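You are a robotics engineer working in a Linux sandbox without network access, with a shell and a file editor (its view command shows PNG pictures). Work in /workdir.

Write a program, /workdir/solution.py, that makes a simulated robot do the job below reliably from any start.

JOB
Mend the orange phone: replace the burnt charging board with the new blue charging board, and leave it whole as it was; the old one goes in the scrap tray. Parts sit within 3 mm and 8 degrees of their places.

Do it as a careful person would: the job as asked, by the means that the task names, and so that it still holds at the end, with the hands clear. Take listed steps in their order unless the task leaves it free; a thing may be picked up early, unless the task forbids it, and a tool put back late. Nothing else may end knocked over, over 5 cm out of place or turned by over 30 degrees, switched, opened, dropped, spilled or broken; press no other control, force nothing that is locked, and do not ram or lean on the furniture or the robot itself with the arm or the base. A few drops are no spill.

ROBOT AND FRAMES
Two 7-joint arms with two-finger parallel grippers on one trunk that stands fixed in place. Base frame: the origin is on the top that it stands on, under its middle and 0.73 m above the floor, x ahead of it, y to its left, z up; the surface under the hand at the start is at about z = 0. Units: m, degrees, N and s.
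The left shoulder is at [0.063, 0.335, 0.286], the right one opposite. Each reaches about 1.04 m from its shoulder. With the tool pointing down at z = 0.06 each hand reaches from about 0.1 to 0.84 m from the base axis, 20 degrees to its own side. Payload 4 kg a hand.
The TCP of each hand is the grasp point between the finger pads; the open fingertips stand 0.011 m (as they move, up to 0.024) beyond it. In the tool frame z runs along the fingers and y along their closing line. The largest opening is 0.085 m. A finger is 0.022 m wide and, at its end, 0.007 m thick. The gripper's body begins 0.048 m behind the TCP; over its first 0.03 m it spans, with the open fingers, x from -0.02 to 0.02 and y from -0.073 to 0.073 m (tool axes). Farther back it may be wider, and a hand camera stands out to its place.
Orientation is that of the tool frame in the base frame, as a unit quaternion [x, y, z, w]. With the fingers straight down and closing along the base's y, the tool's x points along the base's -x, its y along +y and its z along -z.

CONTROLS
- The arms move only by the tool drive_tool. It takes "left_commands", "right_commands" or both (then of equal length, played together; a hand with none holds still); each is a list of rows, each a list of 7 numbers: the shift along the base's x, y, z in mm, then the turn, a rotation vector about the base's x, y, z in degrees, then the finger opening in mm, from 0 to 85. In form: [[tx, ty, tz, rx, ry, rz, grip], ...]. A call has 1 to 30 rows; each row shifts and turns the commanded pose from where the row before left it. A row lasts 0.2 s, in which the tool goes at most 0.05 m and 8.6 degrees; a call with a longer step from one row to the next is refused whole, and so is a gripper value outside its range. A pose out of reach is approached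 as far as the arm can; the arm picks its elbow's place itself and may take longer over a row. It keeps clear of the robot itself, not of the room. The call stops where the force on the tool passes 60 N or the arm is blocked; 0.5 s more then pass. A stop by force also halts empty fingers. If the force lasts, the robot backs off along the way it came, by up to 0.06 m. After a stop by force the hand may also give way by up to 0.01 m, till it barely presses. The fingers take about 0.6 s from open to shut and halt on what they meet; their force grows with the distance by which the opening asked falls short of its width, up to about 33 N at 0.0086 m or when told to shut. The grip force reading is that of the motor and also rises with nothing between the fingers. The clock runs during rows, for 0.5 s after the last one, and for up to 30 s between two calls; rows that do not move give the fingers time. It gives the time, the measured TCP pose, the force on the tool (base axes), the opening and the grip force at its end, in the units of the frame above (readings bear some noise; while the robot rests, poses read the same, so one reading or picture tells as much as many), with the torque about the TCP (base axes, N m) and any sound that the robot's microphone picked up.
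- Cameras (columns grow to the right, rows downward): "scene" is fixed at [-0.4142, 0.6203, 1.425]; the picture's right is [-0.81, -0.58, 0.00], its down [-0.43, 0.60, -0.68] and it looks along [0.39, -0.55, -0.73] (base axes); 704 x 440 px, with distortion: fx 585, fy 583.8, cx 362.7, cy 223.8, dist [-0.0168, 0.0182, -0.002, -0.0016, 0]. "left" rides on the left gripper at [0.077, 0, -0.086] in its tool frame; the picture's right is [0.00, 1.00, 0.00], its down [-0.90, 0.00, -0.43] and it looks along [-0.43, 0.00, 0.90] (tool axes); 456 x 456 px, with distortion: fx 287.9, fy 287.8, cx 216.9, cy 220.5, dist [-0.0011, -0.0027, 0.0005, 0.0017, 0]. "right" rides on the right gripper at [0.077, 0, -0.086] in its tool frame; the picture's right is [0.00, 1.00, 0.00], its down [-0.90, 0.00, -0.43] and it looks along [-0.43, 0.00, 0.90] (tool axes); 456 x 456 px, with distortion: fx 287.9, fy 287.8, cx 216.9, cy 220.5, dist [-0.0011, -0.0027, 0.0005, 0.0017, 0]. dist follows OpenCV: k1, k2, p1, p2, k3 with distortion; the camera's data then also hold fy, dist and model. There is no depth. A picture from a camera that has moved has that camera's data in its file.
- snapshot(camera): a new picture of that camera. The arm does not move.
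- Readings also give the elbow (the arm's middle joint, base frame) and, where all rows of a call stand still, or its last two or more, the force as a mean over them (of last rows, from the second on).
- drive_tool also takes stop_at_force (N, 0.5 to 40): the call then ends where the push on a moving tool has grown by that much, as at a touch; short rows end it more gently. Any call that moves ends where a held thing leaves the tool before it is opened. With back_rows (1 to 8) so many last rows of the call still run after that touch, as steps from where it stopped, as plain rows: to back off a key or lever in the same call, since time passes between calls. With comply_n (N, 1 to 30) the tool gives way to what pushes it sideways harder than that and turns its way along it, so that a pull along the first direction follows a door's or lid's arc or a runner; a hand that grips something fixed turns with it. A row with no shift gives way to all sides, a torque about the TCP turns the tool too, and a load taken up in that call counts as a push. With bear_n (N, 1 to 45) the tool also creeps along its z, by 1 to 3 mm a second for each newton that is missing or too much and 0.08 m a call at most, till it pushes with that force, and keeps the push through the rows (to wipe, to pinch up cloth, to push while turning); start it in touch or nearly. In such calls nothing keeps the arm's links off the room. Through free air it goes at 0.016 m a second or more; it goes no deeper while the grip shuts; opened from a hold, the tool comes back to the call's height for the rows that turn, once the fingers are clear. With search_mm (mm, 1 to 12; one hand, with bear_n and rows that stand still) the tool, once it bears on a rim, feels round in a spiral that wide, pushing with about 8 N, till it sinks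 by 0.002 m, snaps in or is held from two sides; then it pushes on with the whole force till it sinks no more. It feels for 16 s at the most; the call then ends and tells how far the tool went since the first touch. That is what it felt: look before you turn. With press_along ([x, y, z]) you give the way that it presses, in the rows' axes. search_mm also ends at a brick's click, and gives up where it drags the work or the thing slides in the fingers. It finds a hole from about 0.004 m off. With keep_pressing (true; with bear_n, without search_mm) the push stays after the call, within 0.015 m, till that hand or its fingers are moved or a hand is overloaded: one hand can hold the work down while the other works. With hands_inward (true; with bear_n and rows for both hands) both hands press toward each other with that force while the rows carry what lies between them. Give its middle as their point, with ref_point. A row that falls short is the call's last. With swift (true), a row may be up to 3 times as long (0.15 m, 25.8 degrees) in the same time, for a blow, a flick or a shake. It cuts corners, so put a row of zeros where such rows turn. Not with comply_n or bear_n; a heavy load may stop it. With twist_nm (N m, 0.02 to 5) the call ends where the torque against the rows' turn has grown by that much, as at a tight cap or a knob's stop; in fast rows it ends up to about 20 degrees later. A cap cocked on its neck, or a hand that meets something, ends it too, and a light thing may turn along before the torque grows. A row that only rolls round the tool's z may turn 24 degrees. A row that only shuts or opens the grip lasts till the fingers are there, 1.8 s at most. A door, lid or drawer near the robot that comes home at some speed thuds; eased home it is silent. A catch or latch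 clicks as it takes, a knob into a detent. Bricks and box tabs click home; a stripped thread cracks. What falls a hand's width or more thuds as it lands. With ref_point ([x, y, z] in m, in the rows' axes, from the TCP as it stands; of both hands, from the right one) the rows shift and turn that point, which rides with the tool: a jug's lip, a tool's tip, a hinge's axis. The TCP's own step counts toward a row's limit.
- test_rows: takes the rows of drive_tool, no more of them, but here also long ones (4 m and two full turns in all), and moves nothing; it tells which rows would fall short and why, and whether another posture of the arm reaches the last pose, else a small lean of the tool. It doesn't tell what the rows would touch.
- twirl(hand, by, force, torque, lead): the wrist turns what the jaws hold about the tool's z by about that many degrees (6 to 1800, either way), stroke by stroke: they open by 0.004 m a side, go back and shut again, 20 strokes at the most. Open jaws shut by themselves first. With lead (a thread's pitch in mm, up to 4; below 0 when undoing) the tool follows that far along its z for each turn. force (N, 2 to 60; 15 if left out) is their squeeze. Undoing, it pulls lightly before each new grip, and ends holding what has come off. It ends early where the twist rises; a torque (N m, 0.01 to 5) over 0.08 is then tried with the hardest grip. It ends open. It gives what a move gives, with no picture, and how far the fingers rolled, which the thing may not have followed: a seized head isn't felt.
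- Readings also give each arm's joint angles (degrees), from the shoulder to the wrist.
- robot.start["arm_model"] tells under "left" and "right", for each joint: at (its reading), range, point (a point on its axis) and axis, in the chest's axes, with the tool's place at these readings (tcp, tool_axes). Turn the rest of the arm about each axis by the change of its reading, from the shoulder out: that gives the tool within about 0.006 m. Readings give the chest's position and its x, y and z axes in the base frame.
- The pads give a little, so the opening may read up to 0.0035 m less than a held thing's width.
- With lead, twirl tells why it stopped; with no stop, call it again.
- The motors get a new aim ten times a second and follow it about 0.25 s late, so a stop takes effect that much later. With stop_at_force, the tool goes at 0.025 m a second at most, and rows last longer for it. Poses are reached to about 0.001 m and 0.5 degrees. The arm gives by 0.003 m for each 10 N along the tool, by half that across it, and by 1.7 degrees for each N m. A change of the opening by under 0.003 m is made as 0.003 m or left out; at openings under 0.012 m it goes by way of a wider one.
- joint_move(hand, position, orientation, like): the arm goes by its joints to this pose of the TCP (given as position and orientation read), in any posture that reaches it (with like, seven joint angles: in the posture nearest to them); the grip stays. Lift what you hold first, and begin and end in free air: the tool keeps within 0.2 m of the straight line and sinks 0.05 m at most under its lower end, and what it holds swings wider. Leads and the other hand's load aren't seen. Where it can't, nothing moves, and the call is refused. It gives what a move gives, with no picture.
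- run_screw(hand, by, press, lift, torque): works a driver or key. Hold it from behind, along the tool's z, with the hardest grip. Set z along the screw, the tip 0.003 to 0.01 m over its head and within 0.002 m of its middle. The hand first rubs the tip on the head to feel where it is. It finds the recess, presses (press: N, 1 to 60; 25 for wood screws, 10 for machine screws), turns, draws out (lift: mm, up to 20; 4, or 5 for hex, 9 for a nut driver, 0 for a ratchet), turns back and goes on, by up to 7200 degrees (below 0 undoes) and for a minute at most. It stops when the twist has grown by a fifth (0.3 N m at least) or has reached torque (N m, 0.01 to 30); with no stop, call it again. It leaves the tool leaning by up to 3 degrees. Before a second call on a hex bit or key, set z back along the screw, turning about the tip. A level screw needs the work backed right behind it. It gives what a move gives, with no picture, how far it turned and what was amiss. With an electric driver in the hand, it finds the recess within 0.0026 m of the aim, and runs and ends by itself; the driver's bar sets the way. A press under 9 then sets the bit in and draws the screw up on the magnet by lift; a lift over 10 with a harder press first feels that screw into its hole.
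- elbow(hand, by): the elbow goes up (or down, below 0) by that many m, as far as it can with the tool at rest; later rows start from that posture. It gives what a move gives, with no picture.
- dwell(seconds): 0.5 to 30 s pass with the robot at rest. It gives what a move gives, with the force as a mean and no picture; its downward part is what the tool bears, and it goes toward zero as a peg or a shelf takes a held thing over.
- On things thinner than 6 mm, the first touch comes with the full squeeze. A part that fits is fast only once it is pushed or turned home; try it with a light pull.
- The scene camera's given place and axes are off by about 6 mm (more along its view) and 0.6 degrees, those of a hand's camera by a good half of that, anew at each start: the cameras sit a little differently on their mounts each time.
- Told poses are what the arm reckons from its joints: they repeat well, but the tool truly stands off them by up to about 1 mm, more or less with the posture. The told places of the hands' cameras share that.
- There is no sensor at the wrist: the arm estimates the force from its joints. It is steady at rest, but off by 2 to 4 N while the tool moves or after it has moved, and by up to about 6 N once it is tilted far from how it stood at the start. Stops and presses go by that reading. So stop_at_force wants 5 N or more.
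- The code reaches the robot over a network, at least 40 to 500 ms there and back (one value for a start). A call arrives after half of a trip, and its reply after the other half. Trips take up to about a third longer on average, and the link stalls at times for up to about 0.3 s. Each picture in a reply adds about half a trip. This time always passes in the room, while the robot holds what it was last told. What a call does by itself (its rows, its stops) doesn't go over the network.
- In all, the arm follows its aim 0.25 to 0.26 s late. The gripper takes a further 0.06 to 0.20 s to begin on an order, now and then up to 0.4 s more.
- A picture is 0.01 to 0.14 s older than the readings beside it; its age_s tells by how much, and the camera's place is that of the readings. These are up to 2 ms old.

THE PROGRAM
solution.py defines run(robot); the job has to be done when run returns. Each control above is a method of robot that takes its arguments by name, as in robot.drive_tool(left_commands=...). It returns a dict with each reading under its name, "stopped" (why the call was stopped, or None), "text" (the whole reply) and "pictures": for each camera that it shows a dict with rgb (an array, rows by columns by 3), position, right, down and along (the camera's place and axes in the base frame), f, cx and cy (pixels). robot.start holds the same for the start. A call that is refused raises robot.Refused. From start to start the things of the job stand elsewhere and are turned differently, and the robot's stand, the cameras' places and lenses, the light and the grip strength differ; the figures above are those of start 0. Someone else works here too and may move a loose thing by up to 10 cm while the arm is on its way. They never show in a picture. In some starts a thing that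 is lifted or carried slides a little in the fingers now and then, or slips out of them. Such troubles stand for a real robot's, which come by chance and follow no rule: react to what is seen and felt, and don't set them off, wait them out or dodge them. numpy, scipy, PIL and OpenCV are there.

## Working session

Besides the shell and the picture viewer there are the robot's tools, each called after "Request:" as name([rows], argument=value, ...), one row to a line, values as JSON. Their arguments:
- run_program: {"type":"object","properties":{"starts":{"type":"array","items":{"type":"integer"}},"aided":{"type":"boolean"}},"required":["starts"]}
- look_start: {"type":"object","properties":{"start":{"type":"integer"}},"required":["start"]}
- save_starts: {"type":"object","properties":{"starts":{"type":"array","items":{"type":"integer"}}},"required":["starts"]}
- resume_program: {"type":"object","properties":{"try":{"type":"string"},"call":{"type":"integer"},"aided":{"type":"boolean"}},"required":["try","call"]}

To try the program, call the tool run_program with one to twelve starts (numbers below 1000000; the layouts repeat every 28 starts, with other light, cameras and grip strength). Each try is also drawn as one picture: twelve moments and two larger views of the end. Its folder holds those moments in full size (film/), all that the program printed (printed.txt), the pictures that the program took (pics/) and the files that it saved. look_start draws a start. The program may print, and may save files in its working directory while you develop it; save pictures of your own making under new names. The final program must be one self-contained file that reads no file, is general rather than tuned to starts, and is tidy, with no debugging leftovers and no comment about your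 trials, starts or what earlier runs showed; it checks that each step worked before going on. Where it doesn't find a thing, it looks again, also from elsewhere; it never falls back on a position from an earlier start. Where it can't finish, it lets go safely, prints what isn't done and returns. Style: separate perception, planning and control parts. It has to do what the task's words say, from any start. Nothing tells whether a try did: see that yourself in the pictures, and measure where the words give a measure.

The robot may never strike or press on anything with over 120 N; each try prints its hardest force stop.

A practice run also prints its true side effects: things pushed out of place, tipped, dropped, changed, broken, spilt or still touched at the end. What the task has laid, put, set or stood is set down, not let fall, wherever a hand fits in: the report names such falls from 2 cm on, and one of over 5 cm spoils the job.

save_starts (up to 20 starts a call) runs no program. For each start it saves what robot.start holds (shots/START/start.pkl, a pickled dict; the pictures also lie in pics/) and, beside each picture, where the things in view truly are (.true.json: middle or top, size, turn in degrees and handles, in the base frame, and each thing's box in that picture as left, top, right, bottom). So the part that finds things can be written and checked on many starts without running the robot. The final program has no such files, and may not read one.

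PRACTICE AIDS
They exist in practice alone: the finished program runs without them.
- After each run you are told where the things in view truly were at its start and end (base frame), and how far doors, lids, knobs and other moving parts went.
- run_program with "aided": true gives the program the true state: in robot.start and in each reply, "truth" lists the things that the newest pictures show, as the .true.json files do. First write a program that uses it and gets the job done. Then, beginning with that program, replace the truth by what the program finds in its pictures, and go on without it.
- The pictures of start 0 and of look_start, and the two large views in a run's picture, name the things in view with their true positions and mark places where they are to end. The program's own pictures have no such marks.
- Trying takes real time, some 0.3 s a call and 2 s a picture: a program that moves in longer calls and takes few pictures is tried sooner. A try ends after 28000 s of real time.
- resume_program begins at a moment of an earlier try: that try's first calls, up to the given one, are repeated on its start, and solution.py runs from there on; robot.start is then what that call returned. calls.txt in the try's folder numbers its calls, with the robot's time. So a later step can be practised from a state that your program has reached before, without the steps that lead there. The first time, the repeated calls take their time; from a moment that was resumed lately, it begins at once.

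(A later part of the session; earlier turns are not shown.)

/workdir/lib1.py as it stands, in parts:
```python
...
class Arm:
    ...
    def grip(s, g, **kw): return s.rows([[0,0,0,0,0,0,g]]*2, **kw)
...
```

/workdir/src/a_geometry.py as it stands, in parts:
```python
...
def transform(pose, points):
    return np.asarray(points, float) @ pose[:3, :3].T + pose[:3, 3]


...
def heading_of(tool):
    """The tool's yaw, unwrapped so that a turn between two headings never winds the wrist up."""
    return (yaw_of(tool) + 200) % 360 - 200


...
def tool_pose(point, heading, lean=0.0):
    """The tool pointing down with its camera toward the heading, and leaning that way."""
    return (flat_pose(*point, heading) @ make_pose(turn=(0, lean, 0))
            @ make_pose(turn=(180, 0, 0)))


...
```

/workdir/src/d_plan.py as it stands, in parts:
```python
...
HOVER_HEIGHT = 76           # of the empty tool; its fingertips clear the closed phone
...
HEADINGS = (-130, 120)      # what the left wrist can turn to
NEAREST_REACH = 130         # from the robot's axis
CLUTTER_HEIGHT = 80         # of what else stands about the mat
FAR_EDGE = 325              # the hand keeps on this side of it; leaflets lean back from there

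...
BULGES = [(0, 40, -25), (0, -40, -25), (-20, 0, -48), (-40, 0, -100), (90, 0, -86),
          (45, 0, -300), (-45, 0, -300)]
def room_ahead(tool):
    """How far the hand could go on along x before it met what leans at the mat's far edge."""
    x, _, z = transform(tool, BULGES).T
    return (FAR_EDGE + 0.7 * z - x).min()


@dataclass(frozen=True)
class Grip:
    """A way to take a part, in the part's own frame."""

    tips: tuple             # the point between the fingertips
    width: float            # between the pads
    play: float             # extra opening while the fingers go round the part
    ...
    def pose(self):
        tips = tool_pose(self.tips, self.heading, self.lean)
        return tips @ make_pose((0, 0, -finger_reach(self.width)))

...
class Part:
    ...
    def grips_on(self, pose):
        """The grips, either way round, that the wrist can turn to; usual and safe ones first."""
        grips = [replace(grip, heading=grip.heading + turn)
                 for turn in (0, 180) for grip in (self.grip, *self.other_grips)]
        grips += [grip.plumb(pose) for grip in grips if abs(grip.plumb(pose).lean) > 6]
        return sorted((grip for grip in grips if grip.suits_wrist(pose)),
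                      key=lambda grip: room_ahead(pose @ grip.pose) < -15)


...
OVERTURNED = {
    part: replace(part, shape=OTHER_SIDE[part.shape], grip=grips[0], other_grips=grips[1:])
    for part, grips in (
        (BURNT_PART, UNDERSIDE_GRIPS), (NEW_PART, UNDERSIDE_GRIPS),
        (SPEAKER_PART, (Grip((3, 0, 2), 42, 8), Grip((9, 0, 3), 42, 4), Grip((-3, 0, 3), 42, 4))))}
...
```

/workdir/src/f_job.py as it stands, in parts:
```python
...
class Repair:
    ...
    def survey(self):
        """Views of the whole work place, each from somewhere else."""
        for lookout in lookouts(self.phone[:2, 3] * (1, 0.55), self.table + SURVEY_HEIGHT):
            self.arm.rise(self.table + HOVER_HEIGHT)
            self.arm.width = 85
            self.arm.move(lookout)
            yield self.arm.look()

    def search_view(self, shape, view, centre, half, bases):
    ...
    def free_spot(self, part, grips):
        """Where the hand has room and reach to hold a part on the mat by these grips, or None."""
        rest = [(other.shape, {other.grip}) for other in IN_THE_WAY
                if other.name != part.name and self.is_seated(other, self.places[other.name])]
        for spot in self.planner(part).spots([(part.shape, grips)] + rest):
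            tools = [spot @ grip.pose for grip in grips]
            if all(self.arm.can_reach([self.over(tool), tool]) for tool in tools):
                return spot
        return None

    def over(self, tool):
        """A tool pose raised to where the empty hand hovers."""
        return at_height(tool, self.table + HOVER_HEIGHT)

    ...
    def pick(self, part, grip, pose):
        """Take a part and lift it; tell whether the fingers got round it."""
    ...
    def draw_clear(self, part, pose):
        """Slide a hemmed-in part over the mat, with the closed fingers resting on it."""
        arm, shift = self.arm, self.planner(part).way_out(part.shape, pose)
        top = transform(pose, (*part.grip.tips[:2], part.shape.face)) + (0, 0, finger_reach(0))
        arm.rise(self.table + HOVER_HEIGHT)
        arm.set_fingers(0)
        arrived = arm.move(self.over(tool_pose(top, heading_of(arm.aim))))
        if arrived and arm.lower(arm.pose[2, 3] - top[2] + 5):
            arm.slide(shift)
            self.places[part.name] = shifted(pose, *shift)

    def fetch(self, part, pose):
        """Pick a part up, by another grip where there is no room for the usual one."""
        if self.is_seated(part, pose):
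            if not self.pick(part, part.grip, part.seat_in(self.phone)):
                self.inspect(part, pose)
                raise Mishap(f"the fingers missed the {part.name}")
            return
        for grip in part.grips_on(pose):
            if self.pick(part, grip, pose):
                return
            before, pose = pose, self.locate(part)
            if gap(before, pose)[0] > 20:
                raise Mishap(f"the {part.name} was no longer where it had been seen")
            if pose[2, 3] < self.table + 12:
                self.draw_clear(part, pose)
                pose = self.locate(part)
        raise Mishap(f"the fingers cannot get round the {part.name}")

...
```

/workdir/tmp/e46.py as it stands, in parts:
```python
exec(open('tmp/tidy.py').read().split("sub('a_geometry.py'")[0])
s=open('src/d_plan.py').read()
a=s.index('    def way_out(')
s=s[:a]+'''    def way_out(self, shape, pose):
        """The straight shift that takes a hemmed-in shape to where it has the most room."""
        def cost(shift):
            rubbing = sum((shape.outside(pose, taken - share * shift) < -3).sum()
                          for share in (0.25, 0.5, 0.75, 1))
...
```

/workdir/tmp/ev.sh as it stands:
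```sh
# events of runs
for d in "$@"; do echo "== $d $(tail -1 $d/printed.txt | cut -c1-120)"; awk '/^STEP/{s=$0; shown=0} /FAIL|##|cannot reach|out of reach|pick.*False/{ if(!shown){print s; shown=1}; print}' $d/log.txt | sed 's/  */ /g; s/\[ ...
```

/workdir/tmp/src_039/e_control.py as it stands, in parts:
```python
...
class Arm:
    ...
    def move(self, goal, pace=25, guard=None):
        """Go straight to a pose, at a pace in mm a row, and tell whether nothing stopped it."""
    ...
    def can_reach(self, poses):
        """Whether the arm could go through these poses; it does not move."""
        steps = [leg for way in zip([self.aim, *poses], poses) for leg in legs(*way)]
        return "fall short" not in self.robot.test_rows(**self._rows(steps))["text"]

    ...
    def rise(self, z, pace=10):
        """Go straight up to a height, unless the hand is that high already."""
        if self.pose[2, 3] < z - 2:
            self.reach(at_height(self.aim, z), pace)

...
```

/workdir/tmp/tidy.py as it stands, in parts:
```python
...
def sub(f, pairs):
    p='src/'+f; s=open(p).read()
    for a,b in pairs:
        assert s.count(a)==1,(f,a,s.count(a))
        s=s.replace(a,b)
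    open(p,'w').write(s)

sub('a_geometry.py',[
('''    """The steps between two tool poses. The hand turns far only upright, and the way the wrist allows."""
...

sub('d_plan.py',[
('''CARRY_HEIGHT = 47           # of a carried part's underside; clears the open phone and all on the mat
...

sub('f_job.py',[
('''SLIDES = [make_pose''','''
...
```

View /workdir/runs/043_start148/film/08_522s.png

```text
The path /workdir/runs/043_start148/film/08_522s.png does not exist. Please provide a valid path.
```

```bash
cd /workdir && ls runs/043_start148/film; ls runs/043_start147/film
```

```text
00_0s.png
01_27s.png
02_66s.png
03_94s.png
04_120s.png
05_174s.png
06_219s.png
07_312s.png
08_390s.png
09_483s.png
10_665s.png
11_702s.png
00_0s.png
01_38s.png
02_68s.png
03_111s.png
04_160s.png
05_203s.png
06_296s.png
07_376s.png
08_522s.png
09_726s.png
10_806s.png
11_914s.png
```

View /workdir/runs/043_start147/film/08_522s.png

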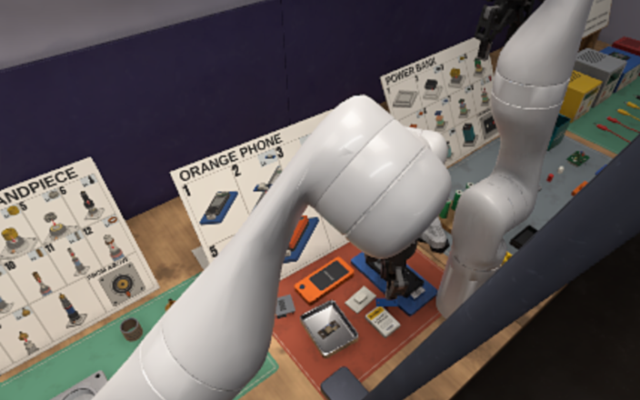

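```bash
cd /workdir && awk '/^    17[6-9] |^    18[0-7] /' runs/043_start148/log.txt | cut -c1-260; grep -n "FOUND" runs/043_start148/log.txt | head -3; grep -n "VIEW" runs/043_start148/log.txt | sed -n '45,60p'; cat tmp/show.py
```

```text
    176 t347 put_in/fetch/pick/move p[ 153.1 -257.2   76.1] h80.7 F[ 0.7 -0.4 -1.1] o20.4  ["left hand out of reach, approached as far as the arm can: row 2 (row 2: the arm would meet the robot's body; short by 0.003 m and 6.0 degrees)"]
    177 t349 put_in/fetch/locate/recognise/inspect/move p[ 155.3 -222.2  101.3] h81.6 F[ 0.7  0.3 -0.4] o39.6  
    179 t351 put_in/fetch/locate/recognise/inspect/move p[ 156.  -256.3   75.6] h81.6 F[ 1.3  0.6 -1.5] o39.6  
    181 t355 put_in/fetch/pick/move p[ 153.8 -264.1   75.9] h-6.1 F[ 1.   0.4 -0.6] o17.5  
    182 t357 put_in/fetch/pick/descend/move p[ 153.8 -264.2   76. ] h-6.1 F[ 1.   0.5 -0.5] o17.5  
    183 t358 put_in/fetch/pick/descend/move p[ 153.9 -264.2   76. ] h-6.1 F[ 0.9  0.5 -0.6] o17.5  
    184 t361 put_in/fetch/pick/lower/move p[ 156.9 -263.1   65.5] h-6.1 F[ 0.5 -0.7 -0.4] o17.5  
    185 t362 put_in/fetch/locate/recognise/inspect/rise/reach/move p[ 157.  -263.2   82. ] h-6.1 F[ 1.6 -1.3 -1.1] o17.5  
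    186 t363 put_in/fetch/locate/recognise/inspect/rise/reach/move p[ 154.6 -263.8   79.6] h-7.6 F[ 1.2 -0.5  0.7] o17.5  ['left hand out of reach, approached as far as the arm can: row 1 (row 1: the arm would meet the other arm; short by 0.004 m and 1.0 degre
    187 t367 put_in/locate_upright/track_down/recognise/inspect/move p[ 155.3 -220.8  101.1] h81.2 F[ 0.8  0.2 -0.6] o39.6  
262:  >> track_down ('## FOUND', 'new charging board', 'upright', ([ 157., -265.,   32.,   -9.,  -15.,    7.]))
325:  >> track_down ('## FOUND', 'new charging board', 'upright', ([ 157., -265.,   31.,   -9.,  -14.,    6.]))
413:  >> track_down ('## FOUND', 'new charging board', 'upright', ([ 157., -265.,   32.,   -9.,  -15.,    7.]))
284:  VIEW 45 call 165 put_in/fetch/locate/recognise/inspect
290:  VIEW 46 call 168 put_in/fetch/locate/recognise/inspect
292:  VIEW 47 call 170 put_in/fetch/locate/recognise/inspect
298:  VIEW 48 call 173 put_in/fetch/locate/recognise/inspect
300:  VIEW 49 call 175 put_in/fetch/locate/recognise/inspect
306:  VIEW 50 call 178 put_in/fetch/locate/recognise/inspect
308:  VIEW 51 call 180 put_in/fetch/locate/recognise/inspect
320:  VIEW 52 call 188 put_in/locate_upright/track_down/recognise/inspect
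322:  VIEW 53 call 190 put_in/locate_upright/track_down/recognise/inspect
329:  VIEW 54 call 193 put_in/fetch/locate/recognise/inspect
331:  VIEW 55 call 195 put_in/fetch/locate/recognise/inspect
337:  VIEW 56 call 198 put_in/fetch/locate/recognise/inspect
339:  VIEW 57 call 200 put_in/fetch/locate/recognise/inspect
345:  VIEW 58 call 203 put_in/fetch/locate/recognise/inspect
347:  VIEW 59 call 205 put_in/fetch/locate/recognise/inspect
353:  VIEW 60 call 208 put_in/fetch/locate/recognise/inspect
import sys,pickle,numpy as np,cv2
run=sys.argv[1]; ims=[]
for n in sys.argv[2:]:
    d=pickle.load(open(f'runs/{run}/v{int(n):03d}.pkl','rb')); im=d['pic']['rgb'].copy(); cv2.putText(im,n,(5,20),0,0.6,(255,255,255),2); ims.append(im)
    for t in d['truth'] or []:
        if 'speak' in str(t.get('name',t))[:40]: print(n,t)
while len(ims)%min(3,len(ims)): ims.append(0*ims[0])
k=min(3,len(ims))
cv2.imwrite('tmp/a.png',np.vstack([np.hstack(ims[i:i+k]) for i in range(0,len(ims),k)])[...,::-1])
```

```bash
cd /workdir && python tmp/show.py 043_start148 50 51
```

```text
(no output)
```

View /workdir/tmp/a.png

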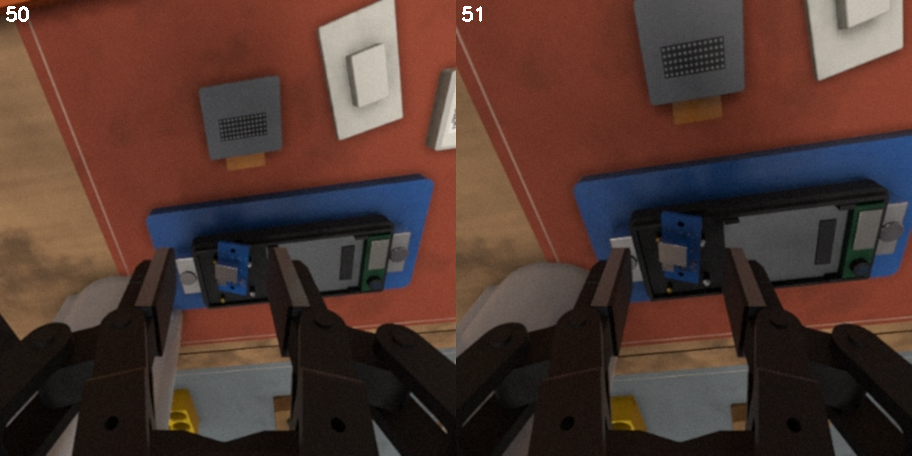

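```bash
cd /workdir && grep -nE "^ *(18[0-6]) " runs/043_start148/calls.txt | cut -c1-420; sed -n 309,319p runs/043_start148/log.txt | cut -c1-150
```

```text
180:180 351.2 s snapshot
181:181 355.0 s drive_tool
182:182 356.6 s drive_tool
183:183 358.2 s drive_tool
184:184 360.9 s drive_tool
185:185 362.4 s drive_tool
186:186 363.4 s drive_tool
     merit 0.96 0.99 confirms
  >> inspect ('new charging board', ([ 157.3 , -264.59,   32.07,   -9.44,  -15.17,    6.52]), 'seat', ([ 10.87,  10.64,   5.72,  -9.43, -15.14,   6.5 
    181 t355 put_in/fetch/pick/move p[ 153.8 -264.1   75.9] h-6.1 F[ 1.   0.4 -0.6] o17.5  
    182 t357 put_in/fetch/pick/descend/move p[ 153.8 -264.2   76. ] h-6.1 F[ 1.   0.5 -0.5] o17.5  
    183 t358 put_in/fetch/pick/descend/move p[ 153.9 -264.2   76. ] h-6.1 F[ 0.9  0.5 -0.6] o17.5  
    184 t361 put_in/fetch/pick/lower/move p[ 156.9 -263.1   65.5] h-6.1 F[ 0.5 -0.7 -0.4] o17.5  
  >> pick ('new charging board', False, (-2.4, 3.1, 4), 0)
    185 t362 put_in/fetch/locate/recognise/inspect/rise/reach/move p[ 157.  -263.2   82. ] h-6.1 F[ 1.6 -1.3 -1.1] o17.5  
    186 t363 put_in/fetch/locate/recognise/inspect/rise/reach/move p[ 154.6 -263.8   79.6] h-7.6 F[ 1.2 -0.5  0.7] o17.5  ['left hand out of reach, ap
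  !! FAIL inspect the hand did not get where it was sent
    187 t367 put_in/locate_upright/track_down/recognise/inspect/move p[ 155.3 -220.8  101.1] h81.2 F[ 0.8  0.2 -0.6] o39.6  
```

```bash
cd /workdir && cp -r src tmp/src_043 && cat > tmp/e44.py <<'EOF'
exec(open('tmp/tidy.py').read().split("sub('a_geometry.py'")[0])
sub('d_plan.py', [
("""NEAREST_REACH = 130         # from the robot's axis
""", """NEAREST_REACH = 130         # from the robot's axis
IDLE_COLUMN = (63, -335)    # where the right arm stands up from the table
"""),
("""    return (FAR_EDGE + 0.7 * z - x).min()

""", """    return (FAR_EDGE + 0.7 * z - x).min()


def is_cramped(tool):
    \"\"\"Whether the hand would come close to the leaflets or to the right arm.\"\"\"
    apart = np.linalg.norm(transform(tool, BULGES)[:, :2] - IDLE_COLUMN, axis=1)
    return room_ahead(tool) < -15 or apart.min() < 70

"""),
("key=lambda grip: room_ahead(pose @ grip.pose) < -15)", "key=lambda grip: is_cramped(pose @ grip.pose))"),
])
sub('f_job.py', [
("""            tools = [spot @ grip.pose for grip in grips]
            if all(self.arm.can_reach([self.over(tool), tool]) for tool in tools):
                return spot
        return None
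""", """            if all(self.within_reach(spot @ grip.pose) for grip in grips):
                return spot
        return None

    def within_reach(self, tool):
        return self.arm.can_reach([self.over(tool), tool])
"""),
("""        arm.rise(self.table + HOVER_HEIGHT)
        arm.width = grip.width + grip.play
""", """        arm.rise(self.table + HOVER_HEIGHT)
        if grip is not part.grip and not self.within_reach(grasp):
            return False
        arm.width = grip.width + grip.play
"""),
])
EOF
python tmp/e44.py && sh build.sh && python - <<'EOF'
import numpy as np, solution as s
np.set_printoptions(precision=1, suppress=True)
from scipy.spatial.transform import Rotation as R
def P(x,y,z,a,b,c):
    T=np.eye(4); T[:3,:3]=R.from_euler('ZYX',[a,b,c],degrees=True).as_matrix(); T[:3,3]=x,y,z; return T
def show(part,pose):
    print(part.name, pose[:3,3])
    for g in part.grips_on(pose):
        t=pose@g.pose
        print('  ',g.tips,g.heading,round(g.lean,1),'head',round(s.heading_of(t)),'apart',np.linalg.norm(s.transform(t,s.BULGES)[:,:2]-s.IDLE_COLUMN,axis=1).min().round(0), s.is_cramped(t))
show(s.NEW_PART,P(157,-265,32,-9,-15,7))
show(s.NEW_PART,P(146.8,-275,26,0,0,0))
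show(s.NEW_PART,P(144,-278,26,-3,0,0))
show(s.SPEAKER_PART,P(164,-275,26,0,0,0))
show(s.OVERTURNED[s.NEW_PART],P(160,-207,3,-128,-7,-11))
EOF
rm -f log.txt
```

```text
1705 solution.py
new charging board [ 157. -265.   32.]
   (-2.4, 6.5, 3.6) 90 4.5 head 82 apart 31.0 True
   (-2.4, 3.1, 4) 0 0 head -9 apart 61.0 True
   (-2.4, 9, 3) 90 0 head 83 apart 9.0 True
   (-2.4, 6.5, 3.6) 270 4.5 head -96 apart 19.0 True
   (-2.4, 9, 3) 270 0 head -97 apart 9.0 True
   (-2.4, 6.5, 3.6) 90 7.0 head 81 apart 45.0 True
   (-2.4, 3.1, 4) 0 15.1 head -7 apart 58.0 True
   (-2.4, 9, 3) 90 7.0 head 81 apart 48.0 True
   (-2.4, 6.5, 3.6) 270 -7.0 head -99 apart 45.0 True
   (-2.4, 9, 3) 270 -7.0 head -99 apart 48.0 True
new charging board [ 146.8 -275.    26. ]
   (-2.4, 6.5, 3.6) 90 4.5 head 90 apart 82.0 False
   (-2.4, 3.1, 4) 0 0 head 0 apart 73.0 False
   (-2.4, 9, 3) 90 0 head 90 apart 80.0 False
   (-2.4, 6.5, 3.6) 270 4.5 head -90 apart 75.0 False
   (-2.4, 9, 3) 270 0 head -90 apart 80.0 False
new charging board [ 144. -278.   26.]
   (-2.4, 6.5, 3.6) 90 4.5 head 87 apart 80.0 False
   (-2.4, 3.1, 4) 0 0 head -3 apart 71.0 False
   (-2.4, 9, 3) 90 0 head 87 apart 79.0 False
   (-2.4, 6.5, 3.6) 270 4.5 head -93 apart 73.0 False
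   (-2.4, 9, 3) 270 0 head -93 apart 78.0 False
speaker module [ 164. -275.   26.]
   (2, 0, 3.8) 0 0 head 0 apart 83.0 False
   (2, 0, 4) 0 0 head 0 apart 83.0 False
   (12, 0, 4) 0 0 head 0 apart 91.0 False
   (-8, 0, 4) 0 0 head 0 apart 77.0 False
new charging board [ 160. -207.    3.]
   (0, 0, 2) 0 0 head -128 apart 87.0 False
   (0, 0, 2) 90 0 head -39 apart 127.0 False
   (-18, 0, 2) 0 0 head -128 apart 104.0 False
   (0, 0, 2) 180 0 head 52 apart 138.0 False
   (18, 0, 2) 180 0 head 52 apart 120.0 False
   (-18, 0, 2) 180 0 head 52 apart 155.0 False
   (0, 0, 2) 0 7.1 head -129 apart 72.0 False
   (0, 0, 2) 90 -11.0 head -38 apart 127.0 False
   (-18, 0, 2) 0 7.1 head -129 apart 90.0 False
   (0, 0, 2) 180 -7.1 head 51 apart 122.0 False
   (18, 0, 2) 180 -7.1 head 51 apart 104.0 False
   (-18, 0, 2) 180 -7.1 head 51 apart 140.0 False
   (18, 0, 2) 0 0 head -128 apart 69.0 True
   (18, 0, 2) 0 7.1 head -129 apart 55.0 True
```

```bash
cd /workdir && cat > tmp/e45.py <<'EOF'
exec(open('tmp/tidy.py').read().split("sub('a_geometry.py'")[0])
sub('f_job.py', [
("""        if grip is not part.grip and not self.within_reach(grasp):
            return False
""", ""),
("""            if self.pick(part, grip, pose):
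                return
            before, pose""", """            if not self.within_reach(pose @ grip.pose):
                continue
            if self.pick(part, grip, pose):
                return
            before, pose"""),
("""        arrived = arm.move(self.over(tool_pose(top, heading_of(arm.aim))))
""", """        forward = (heading_of(arm.aim) + 90) % 180 - 90
        arrived = arm.move(self.over(tool_pose(top, forward)))
"""),
])
EOF
python tmp/e45.py && sh build.sh
```

```text
1706 solution.py
```

Request:
run_program(starts=[147,148,149])

```text
start 147: the program ran to its end; ended at 766 s after 232 calls; force stops 0; side effects: none; picture: runs/044_start147/film.png
truly, at the start (base frame, m): new blue charging board middle [0.197, -0.181, 0.018], turned -84.0 degrees; orange back cover middle [0.195, -0.275, 0.034], turned -90.0 degrees; scrap top [0.184, -0.085, 0.004], turned -8.0 degrees; leaflet middle [0.433, -0.173, 0.133], turned -93.0 degrees; leaflet middle [0.464, -0.73, 0.133], turned -90.0 degrees; brass nozzle middle [0.42, 0.13, 0.019], turned -90.0 degrees; green round cell middle [0.242, -0.54, 0.037], turned -90.0 degrees; green round cell middle [0.242, -0.496, 0.037], turned -90.0 degrees; green round cell middle [0.242, -0.584, 0.037], turned -90.0 degrees; steel barrel middle [0.24, 0.085, 0.037], turned -90.0 degrees; knurled ring nut middle [0.33, 0.145, 0.014], turned -90.0 degrees; scrap tray middle [0.184, -0.085, 0.009], turned -8.0 degrees; wooden cell block middle [0.22, -0.54, 0.008], turned -90.0 degrees; white rest block middle [0.197, -0.181, 0.007], turned -84.0 degrees; perforated heat guard middle [0.42, 0.215, 0.016], turned -90.0 degrees; mica sleeve middle [0.24, 0.155, 0.025], turned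 -90.0 degrees
truly, at the end (base frame, m): new blue charging board middle [0.113, -0.082, 0.01], turned -36.0 degrees; thick battery pack middle [0.101, -0.115, 0.005], turned -67.0 degrees; speaker module middle [0.286, -0.04, 0.006], turned -22.0 degrees; orange back cover middle [0.279, -0.152, 0.008], turned 0.0 degrees; burnt charging board middle [0.19, -0.069, 0.008], turned -103.0 degrees; scrap top [0.19, -0.069, 0.004], turned -21.0 degrees; scrap tray middle [0.19, -0.069, 0.009], turned -21.0 degrees; white rest block middle [0.197, -0.181, 0.007], turned -85.0 degrees; steel barrel middle [0.24, 0.085, 0.037], turned -90.0 degrees; mica sleeve middle [0.24, 0.155, 0.025], turned -90.0 degrees; leaflet middle [0.433, -0.173, 0.133], turned -93.0 degrees; green round cell middle [0.242, -0.584, 0.037], turned -90.0 degrees; green round cell middle [0.242, -0.54, 0.037], turned -90.0 degrees; green round cell middle [0.198, -0.584, 0.037], turned -90.0 degrees; green round cell middle [0.198, -0.54, 0.037], turned -90.0 degrees; green round cell middle [0.242, -0.496, 0.037], turned -90.0 degrees
Trying again: the new charging board slipped out of the fingers.
Trying again: the new charging board is nowhere to be seen.
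Trying again: the new charging board is nowhere to be seen.
Trying again: the new charging board is nowhere to be seen.
Trying again: the new charging board is nowhere to be seen.
Trying again: the new charging board is nowhere to be seen.
Stopped: the new charging board is nowhere to be seen. Not done: put in the new charging board; put in the speaker module; put in the battery; put in the back cover; check the tray.

start 148: the program ran to its end; ended at 600 s after 323 calls; force stops 0; side effects: none; picture: runs/044_start148/film.png
truly, at the start (base frame, m): new blue charging board middle [0.24, -0.167, 0.018], turned -77.0 degrees; orange back cover middle [0.195, -0.275, 0.034], turned -90.0 degrees; scrap top [0.265, -0.065, 0.004], turned -90.0 degrees; leaflet middle [0.524, -0.142, 0.133], turned -85.0 degrees; leaflet middle [0.464, -0.73, 0.133], turned -90.0 degrees; green round cell middle [0.242, -0.584, 0.037], turned -90.0 degrees; green round cell middle [0.242, -0.54, 0.037], turned -90.0 degrees; green round cell middle [0.242, -0.496, 0.037], turned -90.0 degrees; brass nozzle middle [0.42, 0.13, 0.019], turned -90.0 degrees; wooden cell block middle [0.22, -0.54, 0.008], turned -90.0 degrees; scrap tray middle [0.265, -0.065, 0.009], turned -90.0 degrees; knurled ring nut middle [0.33, 0.145, 0.014], turned -90.0 degrees; perforated heat guard middle [0.42, 0.215, 0.016], turned -90.0 degrees; steel barrel middle [0.24, 0.085, 0.037], turned -90.0 degrees; white rest block middle [0.24, -0.167, 0.007], turned -77.0 degrees; leaflet middle [0.584, 0.34, 0.133], turned -90.0 degrees
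truly, at the end (base frame, m): orange back cover middle [0.195, -0.275, 0.034], turned -90.0 degrees; burnt charging board middle [0.266, -0.066, 0.008], turned -90.0 degrees; scrap top [0.265, -0.065, 0.004], turned -90.0 degrees; scrap tray middle [0.265, -0.065, 0.009], turned -90.0 degrees; steel barrel middle [0.24, 0.085, 0.037], turned -90.0 degrees; white rest block middle [0.24, -0.167, 0.007], turned -77.0 degrees; mica sleeve middle [0.24, 0.155, 0.025], turned -90.0 degrees; knurled ring nut middle [0.33, 0.145, 0.014], turned -90.0 degrees; leaflet middle [0.524, -0.142, 0.133], turned -85.0 degrees; brass nozzle middle [0.42, 0.13, 0.019], turned -90.0 degrees; orange insulating ring middle [0.33, 0.225, 0.004], turned -90.0 degrees; perforated heat guard middle [0.42, 0.215, 0.016], turned -90.0 degrees; green round cell middle [0.242, -0.584, 0.037], turned -90.0 degrees; green round cell middle [0.242, -0.54, 0.037], turned -90.0 degrees; green round cell middle [0.198, -0.584, 0.037], turned -90.0 degrees; green round cell middle [0.198, -0.54, 0.037], turned -90.0 degrees
Trying again: the new charging board slipped out of the fingers.
Trying again: the new charging board slipped out of the fingers.
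Trying again: the new charging board needs a fresh grip.
The phone is mended.

start 149: the program ran to its end; ended at 696 s after 235 calls; force stops 0; side effects: none; picture: runs/044_start149/film.png
truly, at the start (base frame, m): new blue charging board middle [0.238, -0.174, 0.018], turned -98.0 degrees; orange back cover middle [0.195, -0.275, 0.034], turned -90.0 degrees; scrap top [0.265, -0.065, 0.004], turned -90.0 degrees; leaflet middle [0.464, -0.73, 0.133], turned -90.0 degrees; green round cell middle [0.242, -0.584, 0.037], turned -90.0 degrees; green round cell middle [0.242, -0.54, 0.037], turned -90.0 degrees; leaflet middle [0.471, -0.15, 0.133], turned -84.0 degrees; green round cell middle [0.242, -0.496, 0.037], turned -90.0 degrees; green round cell middle [0.198, -0.584, 0.037], turned -90.0 degrees; green round cell middle [0.198, -0.54, 0.037], turned -90.0 degrees; wooden cell block middle [0.22, -0.54, 0.008], turned -90.0 degrees; green round cell middle [0.198, -0.496, 0.037], turned -90.0 degrees; steel barrel middle [0.24, 0.085, 0.037], turned -90.0 degrees; scrap tray middle [0.265, -0.065, 0.009], turned -90.0 degrees; brass nozzle middle [0.42, 0.13, 0.019], turned -90.0 degrees; knurled ring nut middle [0.33, 0.145, 0.014], turned -90.0 degrees
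truly, at the end (base frame, m): new blue charging board middle [0.215, -0.184, 0.006], turned -108.0 degrees; thick battery pack middle [0.303, -0.179, 0.005], turned -90.0 degrees; speaker module middle [0.17, -0.032, 0.006], turned -79.0 degrees; orange back cover middle [0.131, -0.09, 0.008], turned -79.0 degrees; burnt charging board middle [0.265, -0.067, 0.008], turned -90.0 degrees; scrap top [0.265, -0.065, 0.004], turned -90.0 degrees; white rest block middle [0.243, -0.174, 0.007], turned -96.0 degrees; scrap tray middle [0.265, -0.065, 0.009], turned -90.0 degrees; leaflet middle [0.471, -0.15, 0.133], turned -84.0 degrees; steel barrel middle [0.24, 0.085, 0.037], turned -90.0 degrees; green round cell middle [0.242, -0.584, 0.037], turned -90.0 degrees; green round cell middle [0.242, -0.54, 0.037], turned -90.0 degrees; green round cell middle [0.198, -0.584, 0.037], turned -90.0 degrees; green round cell middle [0.198, -0.54, 0.037], turned -90.0 degrees; green round cell middle [0.242, -0.496, 0.037], turned -90.0 degrees; leaflet middle [0.464, -0.73, 0.133], turned -90.0 degrees
Trying again: the new charging board slipped out of the fingers.
Trying again: the new charging board slipped out of the fingers.
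Trying again: the new charging board is nowhere to be seen.
Trying again: the new charging board is nowhere to be seen.
Trying again: the new charging board is nowhere to be seen.
Trying again: the new charging board is nowhere to be seen.
Stopped: the new charging board is nowhere to be seen. Not done: put in the new charging board; put in the speaker module; put in the battery; put in the back cover; check the tray.
```

```bash
cd /workdir && N=24 W=150 sh tmp/ev.sh runs/044_start147 runs/044_start149; for r in 147 149; do grep -n "VIEW" runs/044_start$r/log.txt | awk -F'VIEW' '{print $2}' | sed -n '34,48p' | cut -c1-90; done
```

```text
== runs/044_start147 Stopped: the new charging board is nowhere to be seen. Not done: put in the new charging board; put in the speaker modul
STEP put_in new board
 ## FORCED DROP new board [171.35 -227.06 46.92 3.4 0.21 0.05]
 !! FAIL put_in the new board slipped out of the fingers
 >> follow_stray ('## STRAY', 'new board', ([165.17, -202.42, -0.33, 0. , 0. , 0. ]))
 !! FAIL track_down the new board is nowhere to be seen
 >> draw_clear ('## DRAG', 'new board', ([168.17, -196.42, -0.33, 0. , 0. , 0. ]), ([168.17, -156.42]))
 >> follow_stray ('## STRAY', 'new board', ([168.17, -156.42, -0.33, 0. , 0. , 0. ]))
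 !! FAIL track_down the new board is nowhere to be seen
 >> draw_clear ('## DRAG', 'new board', ([168.17, -160.42, -0.33, 0. , 0. , 0. ]), ([116.21, -130.42]))
 >> follow_stray ('## STRAY', 'new board', ([116.21, -130.42, -0.33, 0. , 0. , 0. ]))
 !! FAIL track_down the new board is nowhere to be seen
 >> follow_stray ('## STRAY', 'new board', ([81.17, -184.42, -0.33, 0. , 0. , 0. ]))
 !! FAIL track_down the new board is nowhere to be seen
 >> draw_clear ('## DRAG', 'new board', ([81.17, -184.42, -0.33, 0. , 0. , 0. ]), ([96.7 , -126.46]))
 >> follow_stray ('## STRAY', 'new board', ([96.7 , -126.46, -0.33, 0. , 0. , 0. ]))
 !! FAIL track_down the new board is nowhere to be seen
 >> draw_clear ('## DRAG', 'new board', ([108.17, -127.42, -0.33, 0. , 0. , 0. ]), ([90.85, -117.42]))
 >> follow_stray ('## STRAY', 'new board', ([90.85, -117.42, -0.33, 0. , 0. , 0. ]))
 !! FAIL track_down the new board is nowhere to be seen
== runs/044_start149 Stopped: the new charging board is nowhere to be seen. Not done: put in the new charging board; put in the speaker modul
STEP put_in new board
 ## FORCED DROP new board [236.52 -172.86 47.44 -7.63 0.03 0.11]
 !! FAIL pick the new board slipped out of the fingers
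 ## FORCED DROP new board [199.79 -211.95 47.41 -3.57 -0.05 0.2 ]
 !! FAIL put_in the new board slipped out of the fingers
 >> draw_clear ('## DRAG', 'new board', ([207.11, -202.88, -0.32, 0. , 0. , 0. ]), ([222.64, -144.93]))
 >> follow_stray ('## STRAY', 'new board', ([222.64, -144.93, -0.32, 0. , 0. , 0. ]))
 !! FAIL track_down the new board is nowhere to be seen
 >> track_down ('## FOUND', 'new board', 'OVERTURNED', ([218., -185., 3., -106., -2., 44.]))
 >> pick ('new board', False, (0, 0, 2), 0)
 >> draw_clear ('## DRAG', 'new board', ([217.96, -185.78, 5.29, -106.67, -2.78, 44.53]), ([202.43, -127.83]))
 !! FAIL turn_over the new board is nowhere to be seen
 >> follow_stray ('## STRAY', 'new board', ([108.11, -103.88, -0.32, 0. , 0. , 0. ]))
 !! FAIL track_down the new board is nowhere to be seen
 >> draw_clear ('## DRAG', 'new board', ([117.11, -97.88, -0.32, 0. , 0. , 0. ]), ([97.79, -92.71]))
 >> follow_stray ('## STRAY', 'new board', ([97.79, -92.71, -0.32, 0. , 0. , 0. ]))
 !! FAIL track_down the new board is nowhere to be seen
 >> follow_stray ('## STRAY', 'new board', ([123.11, -88.88, -0.32, 0. , 0. , 0. ]))
 !! FAIL track_down the new board is nowhere to be seen
 34 call 131 put_in/locate_upright/track_down/recognise/<genexpr>/find/survey
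 35 call 133 put_in/locate_upright/track_down/recognise/<genexpr>/find/survey
 36 call 135 put_in/locate_upright/track_down/recognise/<genexpr>/find/survey
 37 call 137 put_in/locate_upright/track_down/recognise/<genexpr>/find/survey
 38 call 139 put_in/locate_upright/track_down/follow_stray/survey
 39 call 141 put_in/locate_upright/track_down/recognise/inspect
 40 call 143 put_in/locate_upright/track_down/recognise/inspect
 41 call 145 put_in/locate_upright/track_down/recognise/<genexpr>/find/survey
 42 call 147 put_in/locate_upright/track_down/recognise/<genexpr>/find/survey
 43 call 149 put_in/locate_upright/track_down/recognise/<genexpr>/find/survey
 44 call 151 put_in/locate_upright/track_down/recognise/<genexpr>/find/survey
 45 call 153 put_in/locate_upright/track_down/follow_stray/survey
 46 call 161 put_in/locate_upright/track_down/recognise/inspect
 47 call 163 put_in/locate_upright/track_down/recognise/inspect
 48 call 165 put_in/locate_upright/track_down/recognise/<genexpr>/find/survey
 34 call 141 put_in/locate_upright/track_down/recognise/inspect
 35 call 143 put_in/locate_upright/track_down/recognise/inspect
 36 call 145 put_in/locate_upright/track_down/recognise/<genexpr>/find/survey
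 37 call 147 put_in/locate_upright/track_down/recognise/<genexpr>/find/survey
 38 call 149 put_in/locate_upright/track_down/recognise/<genexpr>/find/survey
 39 call 151 put_in/locate_upright/track_down/recognise/<genexpr>/find/survey
 40 call 153 put_in/locate_upright/track_down/follow_stray/survey
 41 call 161 put_in/locate_upright/track_down/recognise/inspect
 42 call 163 put_in/locate_upright/track_down/recognise/inspect
 43 call 165 put_in/locate_upright/track_down/recognise/inspect
 44 call 173 put_in/locate_upright/turn_over/fetch/locate/recognise/inspect
 45 call 175 put_in/locate_upright/turn_over/fetch/locate/recognise/inspect
 46 call 183 put_in/locate_upright/turn_over/fetch/locate/recognise/inspect
 47 call 185 put_in/locate_upright/turn_over/fetch/locate/recognise/inspect
 48 call 187 put_in/locate_upright/track_down/recognise/inspect
```

```bash
cd /workdir && python tmp/show.py 044_start147 33 40 47 && cp tmp/a.png tmp/b.png && python tmp/show.py 044_start149 35 43 45 47 48 49 && python -c "
import cv2,numpy as np
cv2.imwrite('/workdir/tmp/a.png',np.vstack([cv2.imread('/workdir/tmp/b.png'),cv2.imread('/workdir/tmp/a.png')]))"
```

```text
(no output)
```

View /workdir/tmp/a.png

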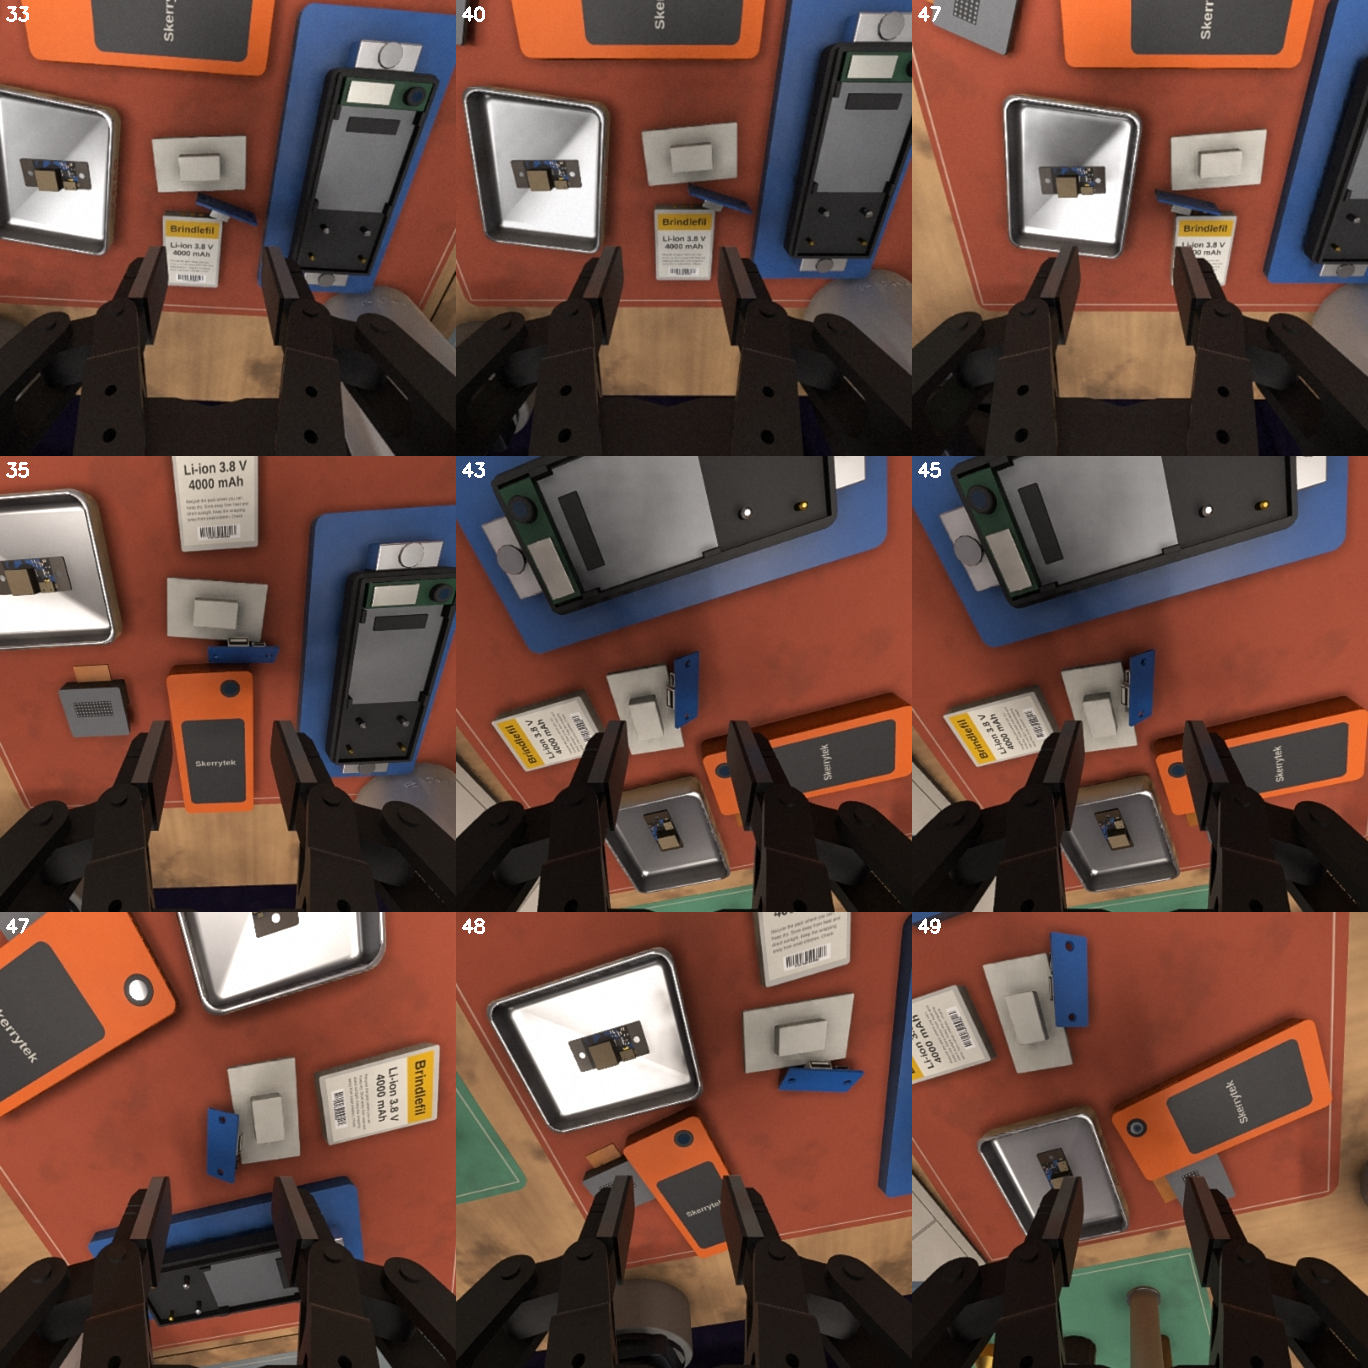

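```bash
cd /workdir && sed -i 's/^DROP_SEED, DROP_MAX, DROP_PARTS = .*/DROP_SEED, DROP_MAX, DROP_PARTS = 2, 1, ("battery", "speaker")/' src/z_hook.py && sed -i 's/^DROP_CHANCE = .*/DROP_CHANCE = 0.6/' src/z_hook.py && sh build.sh
```

```text
1706 solution.py
```

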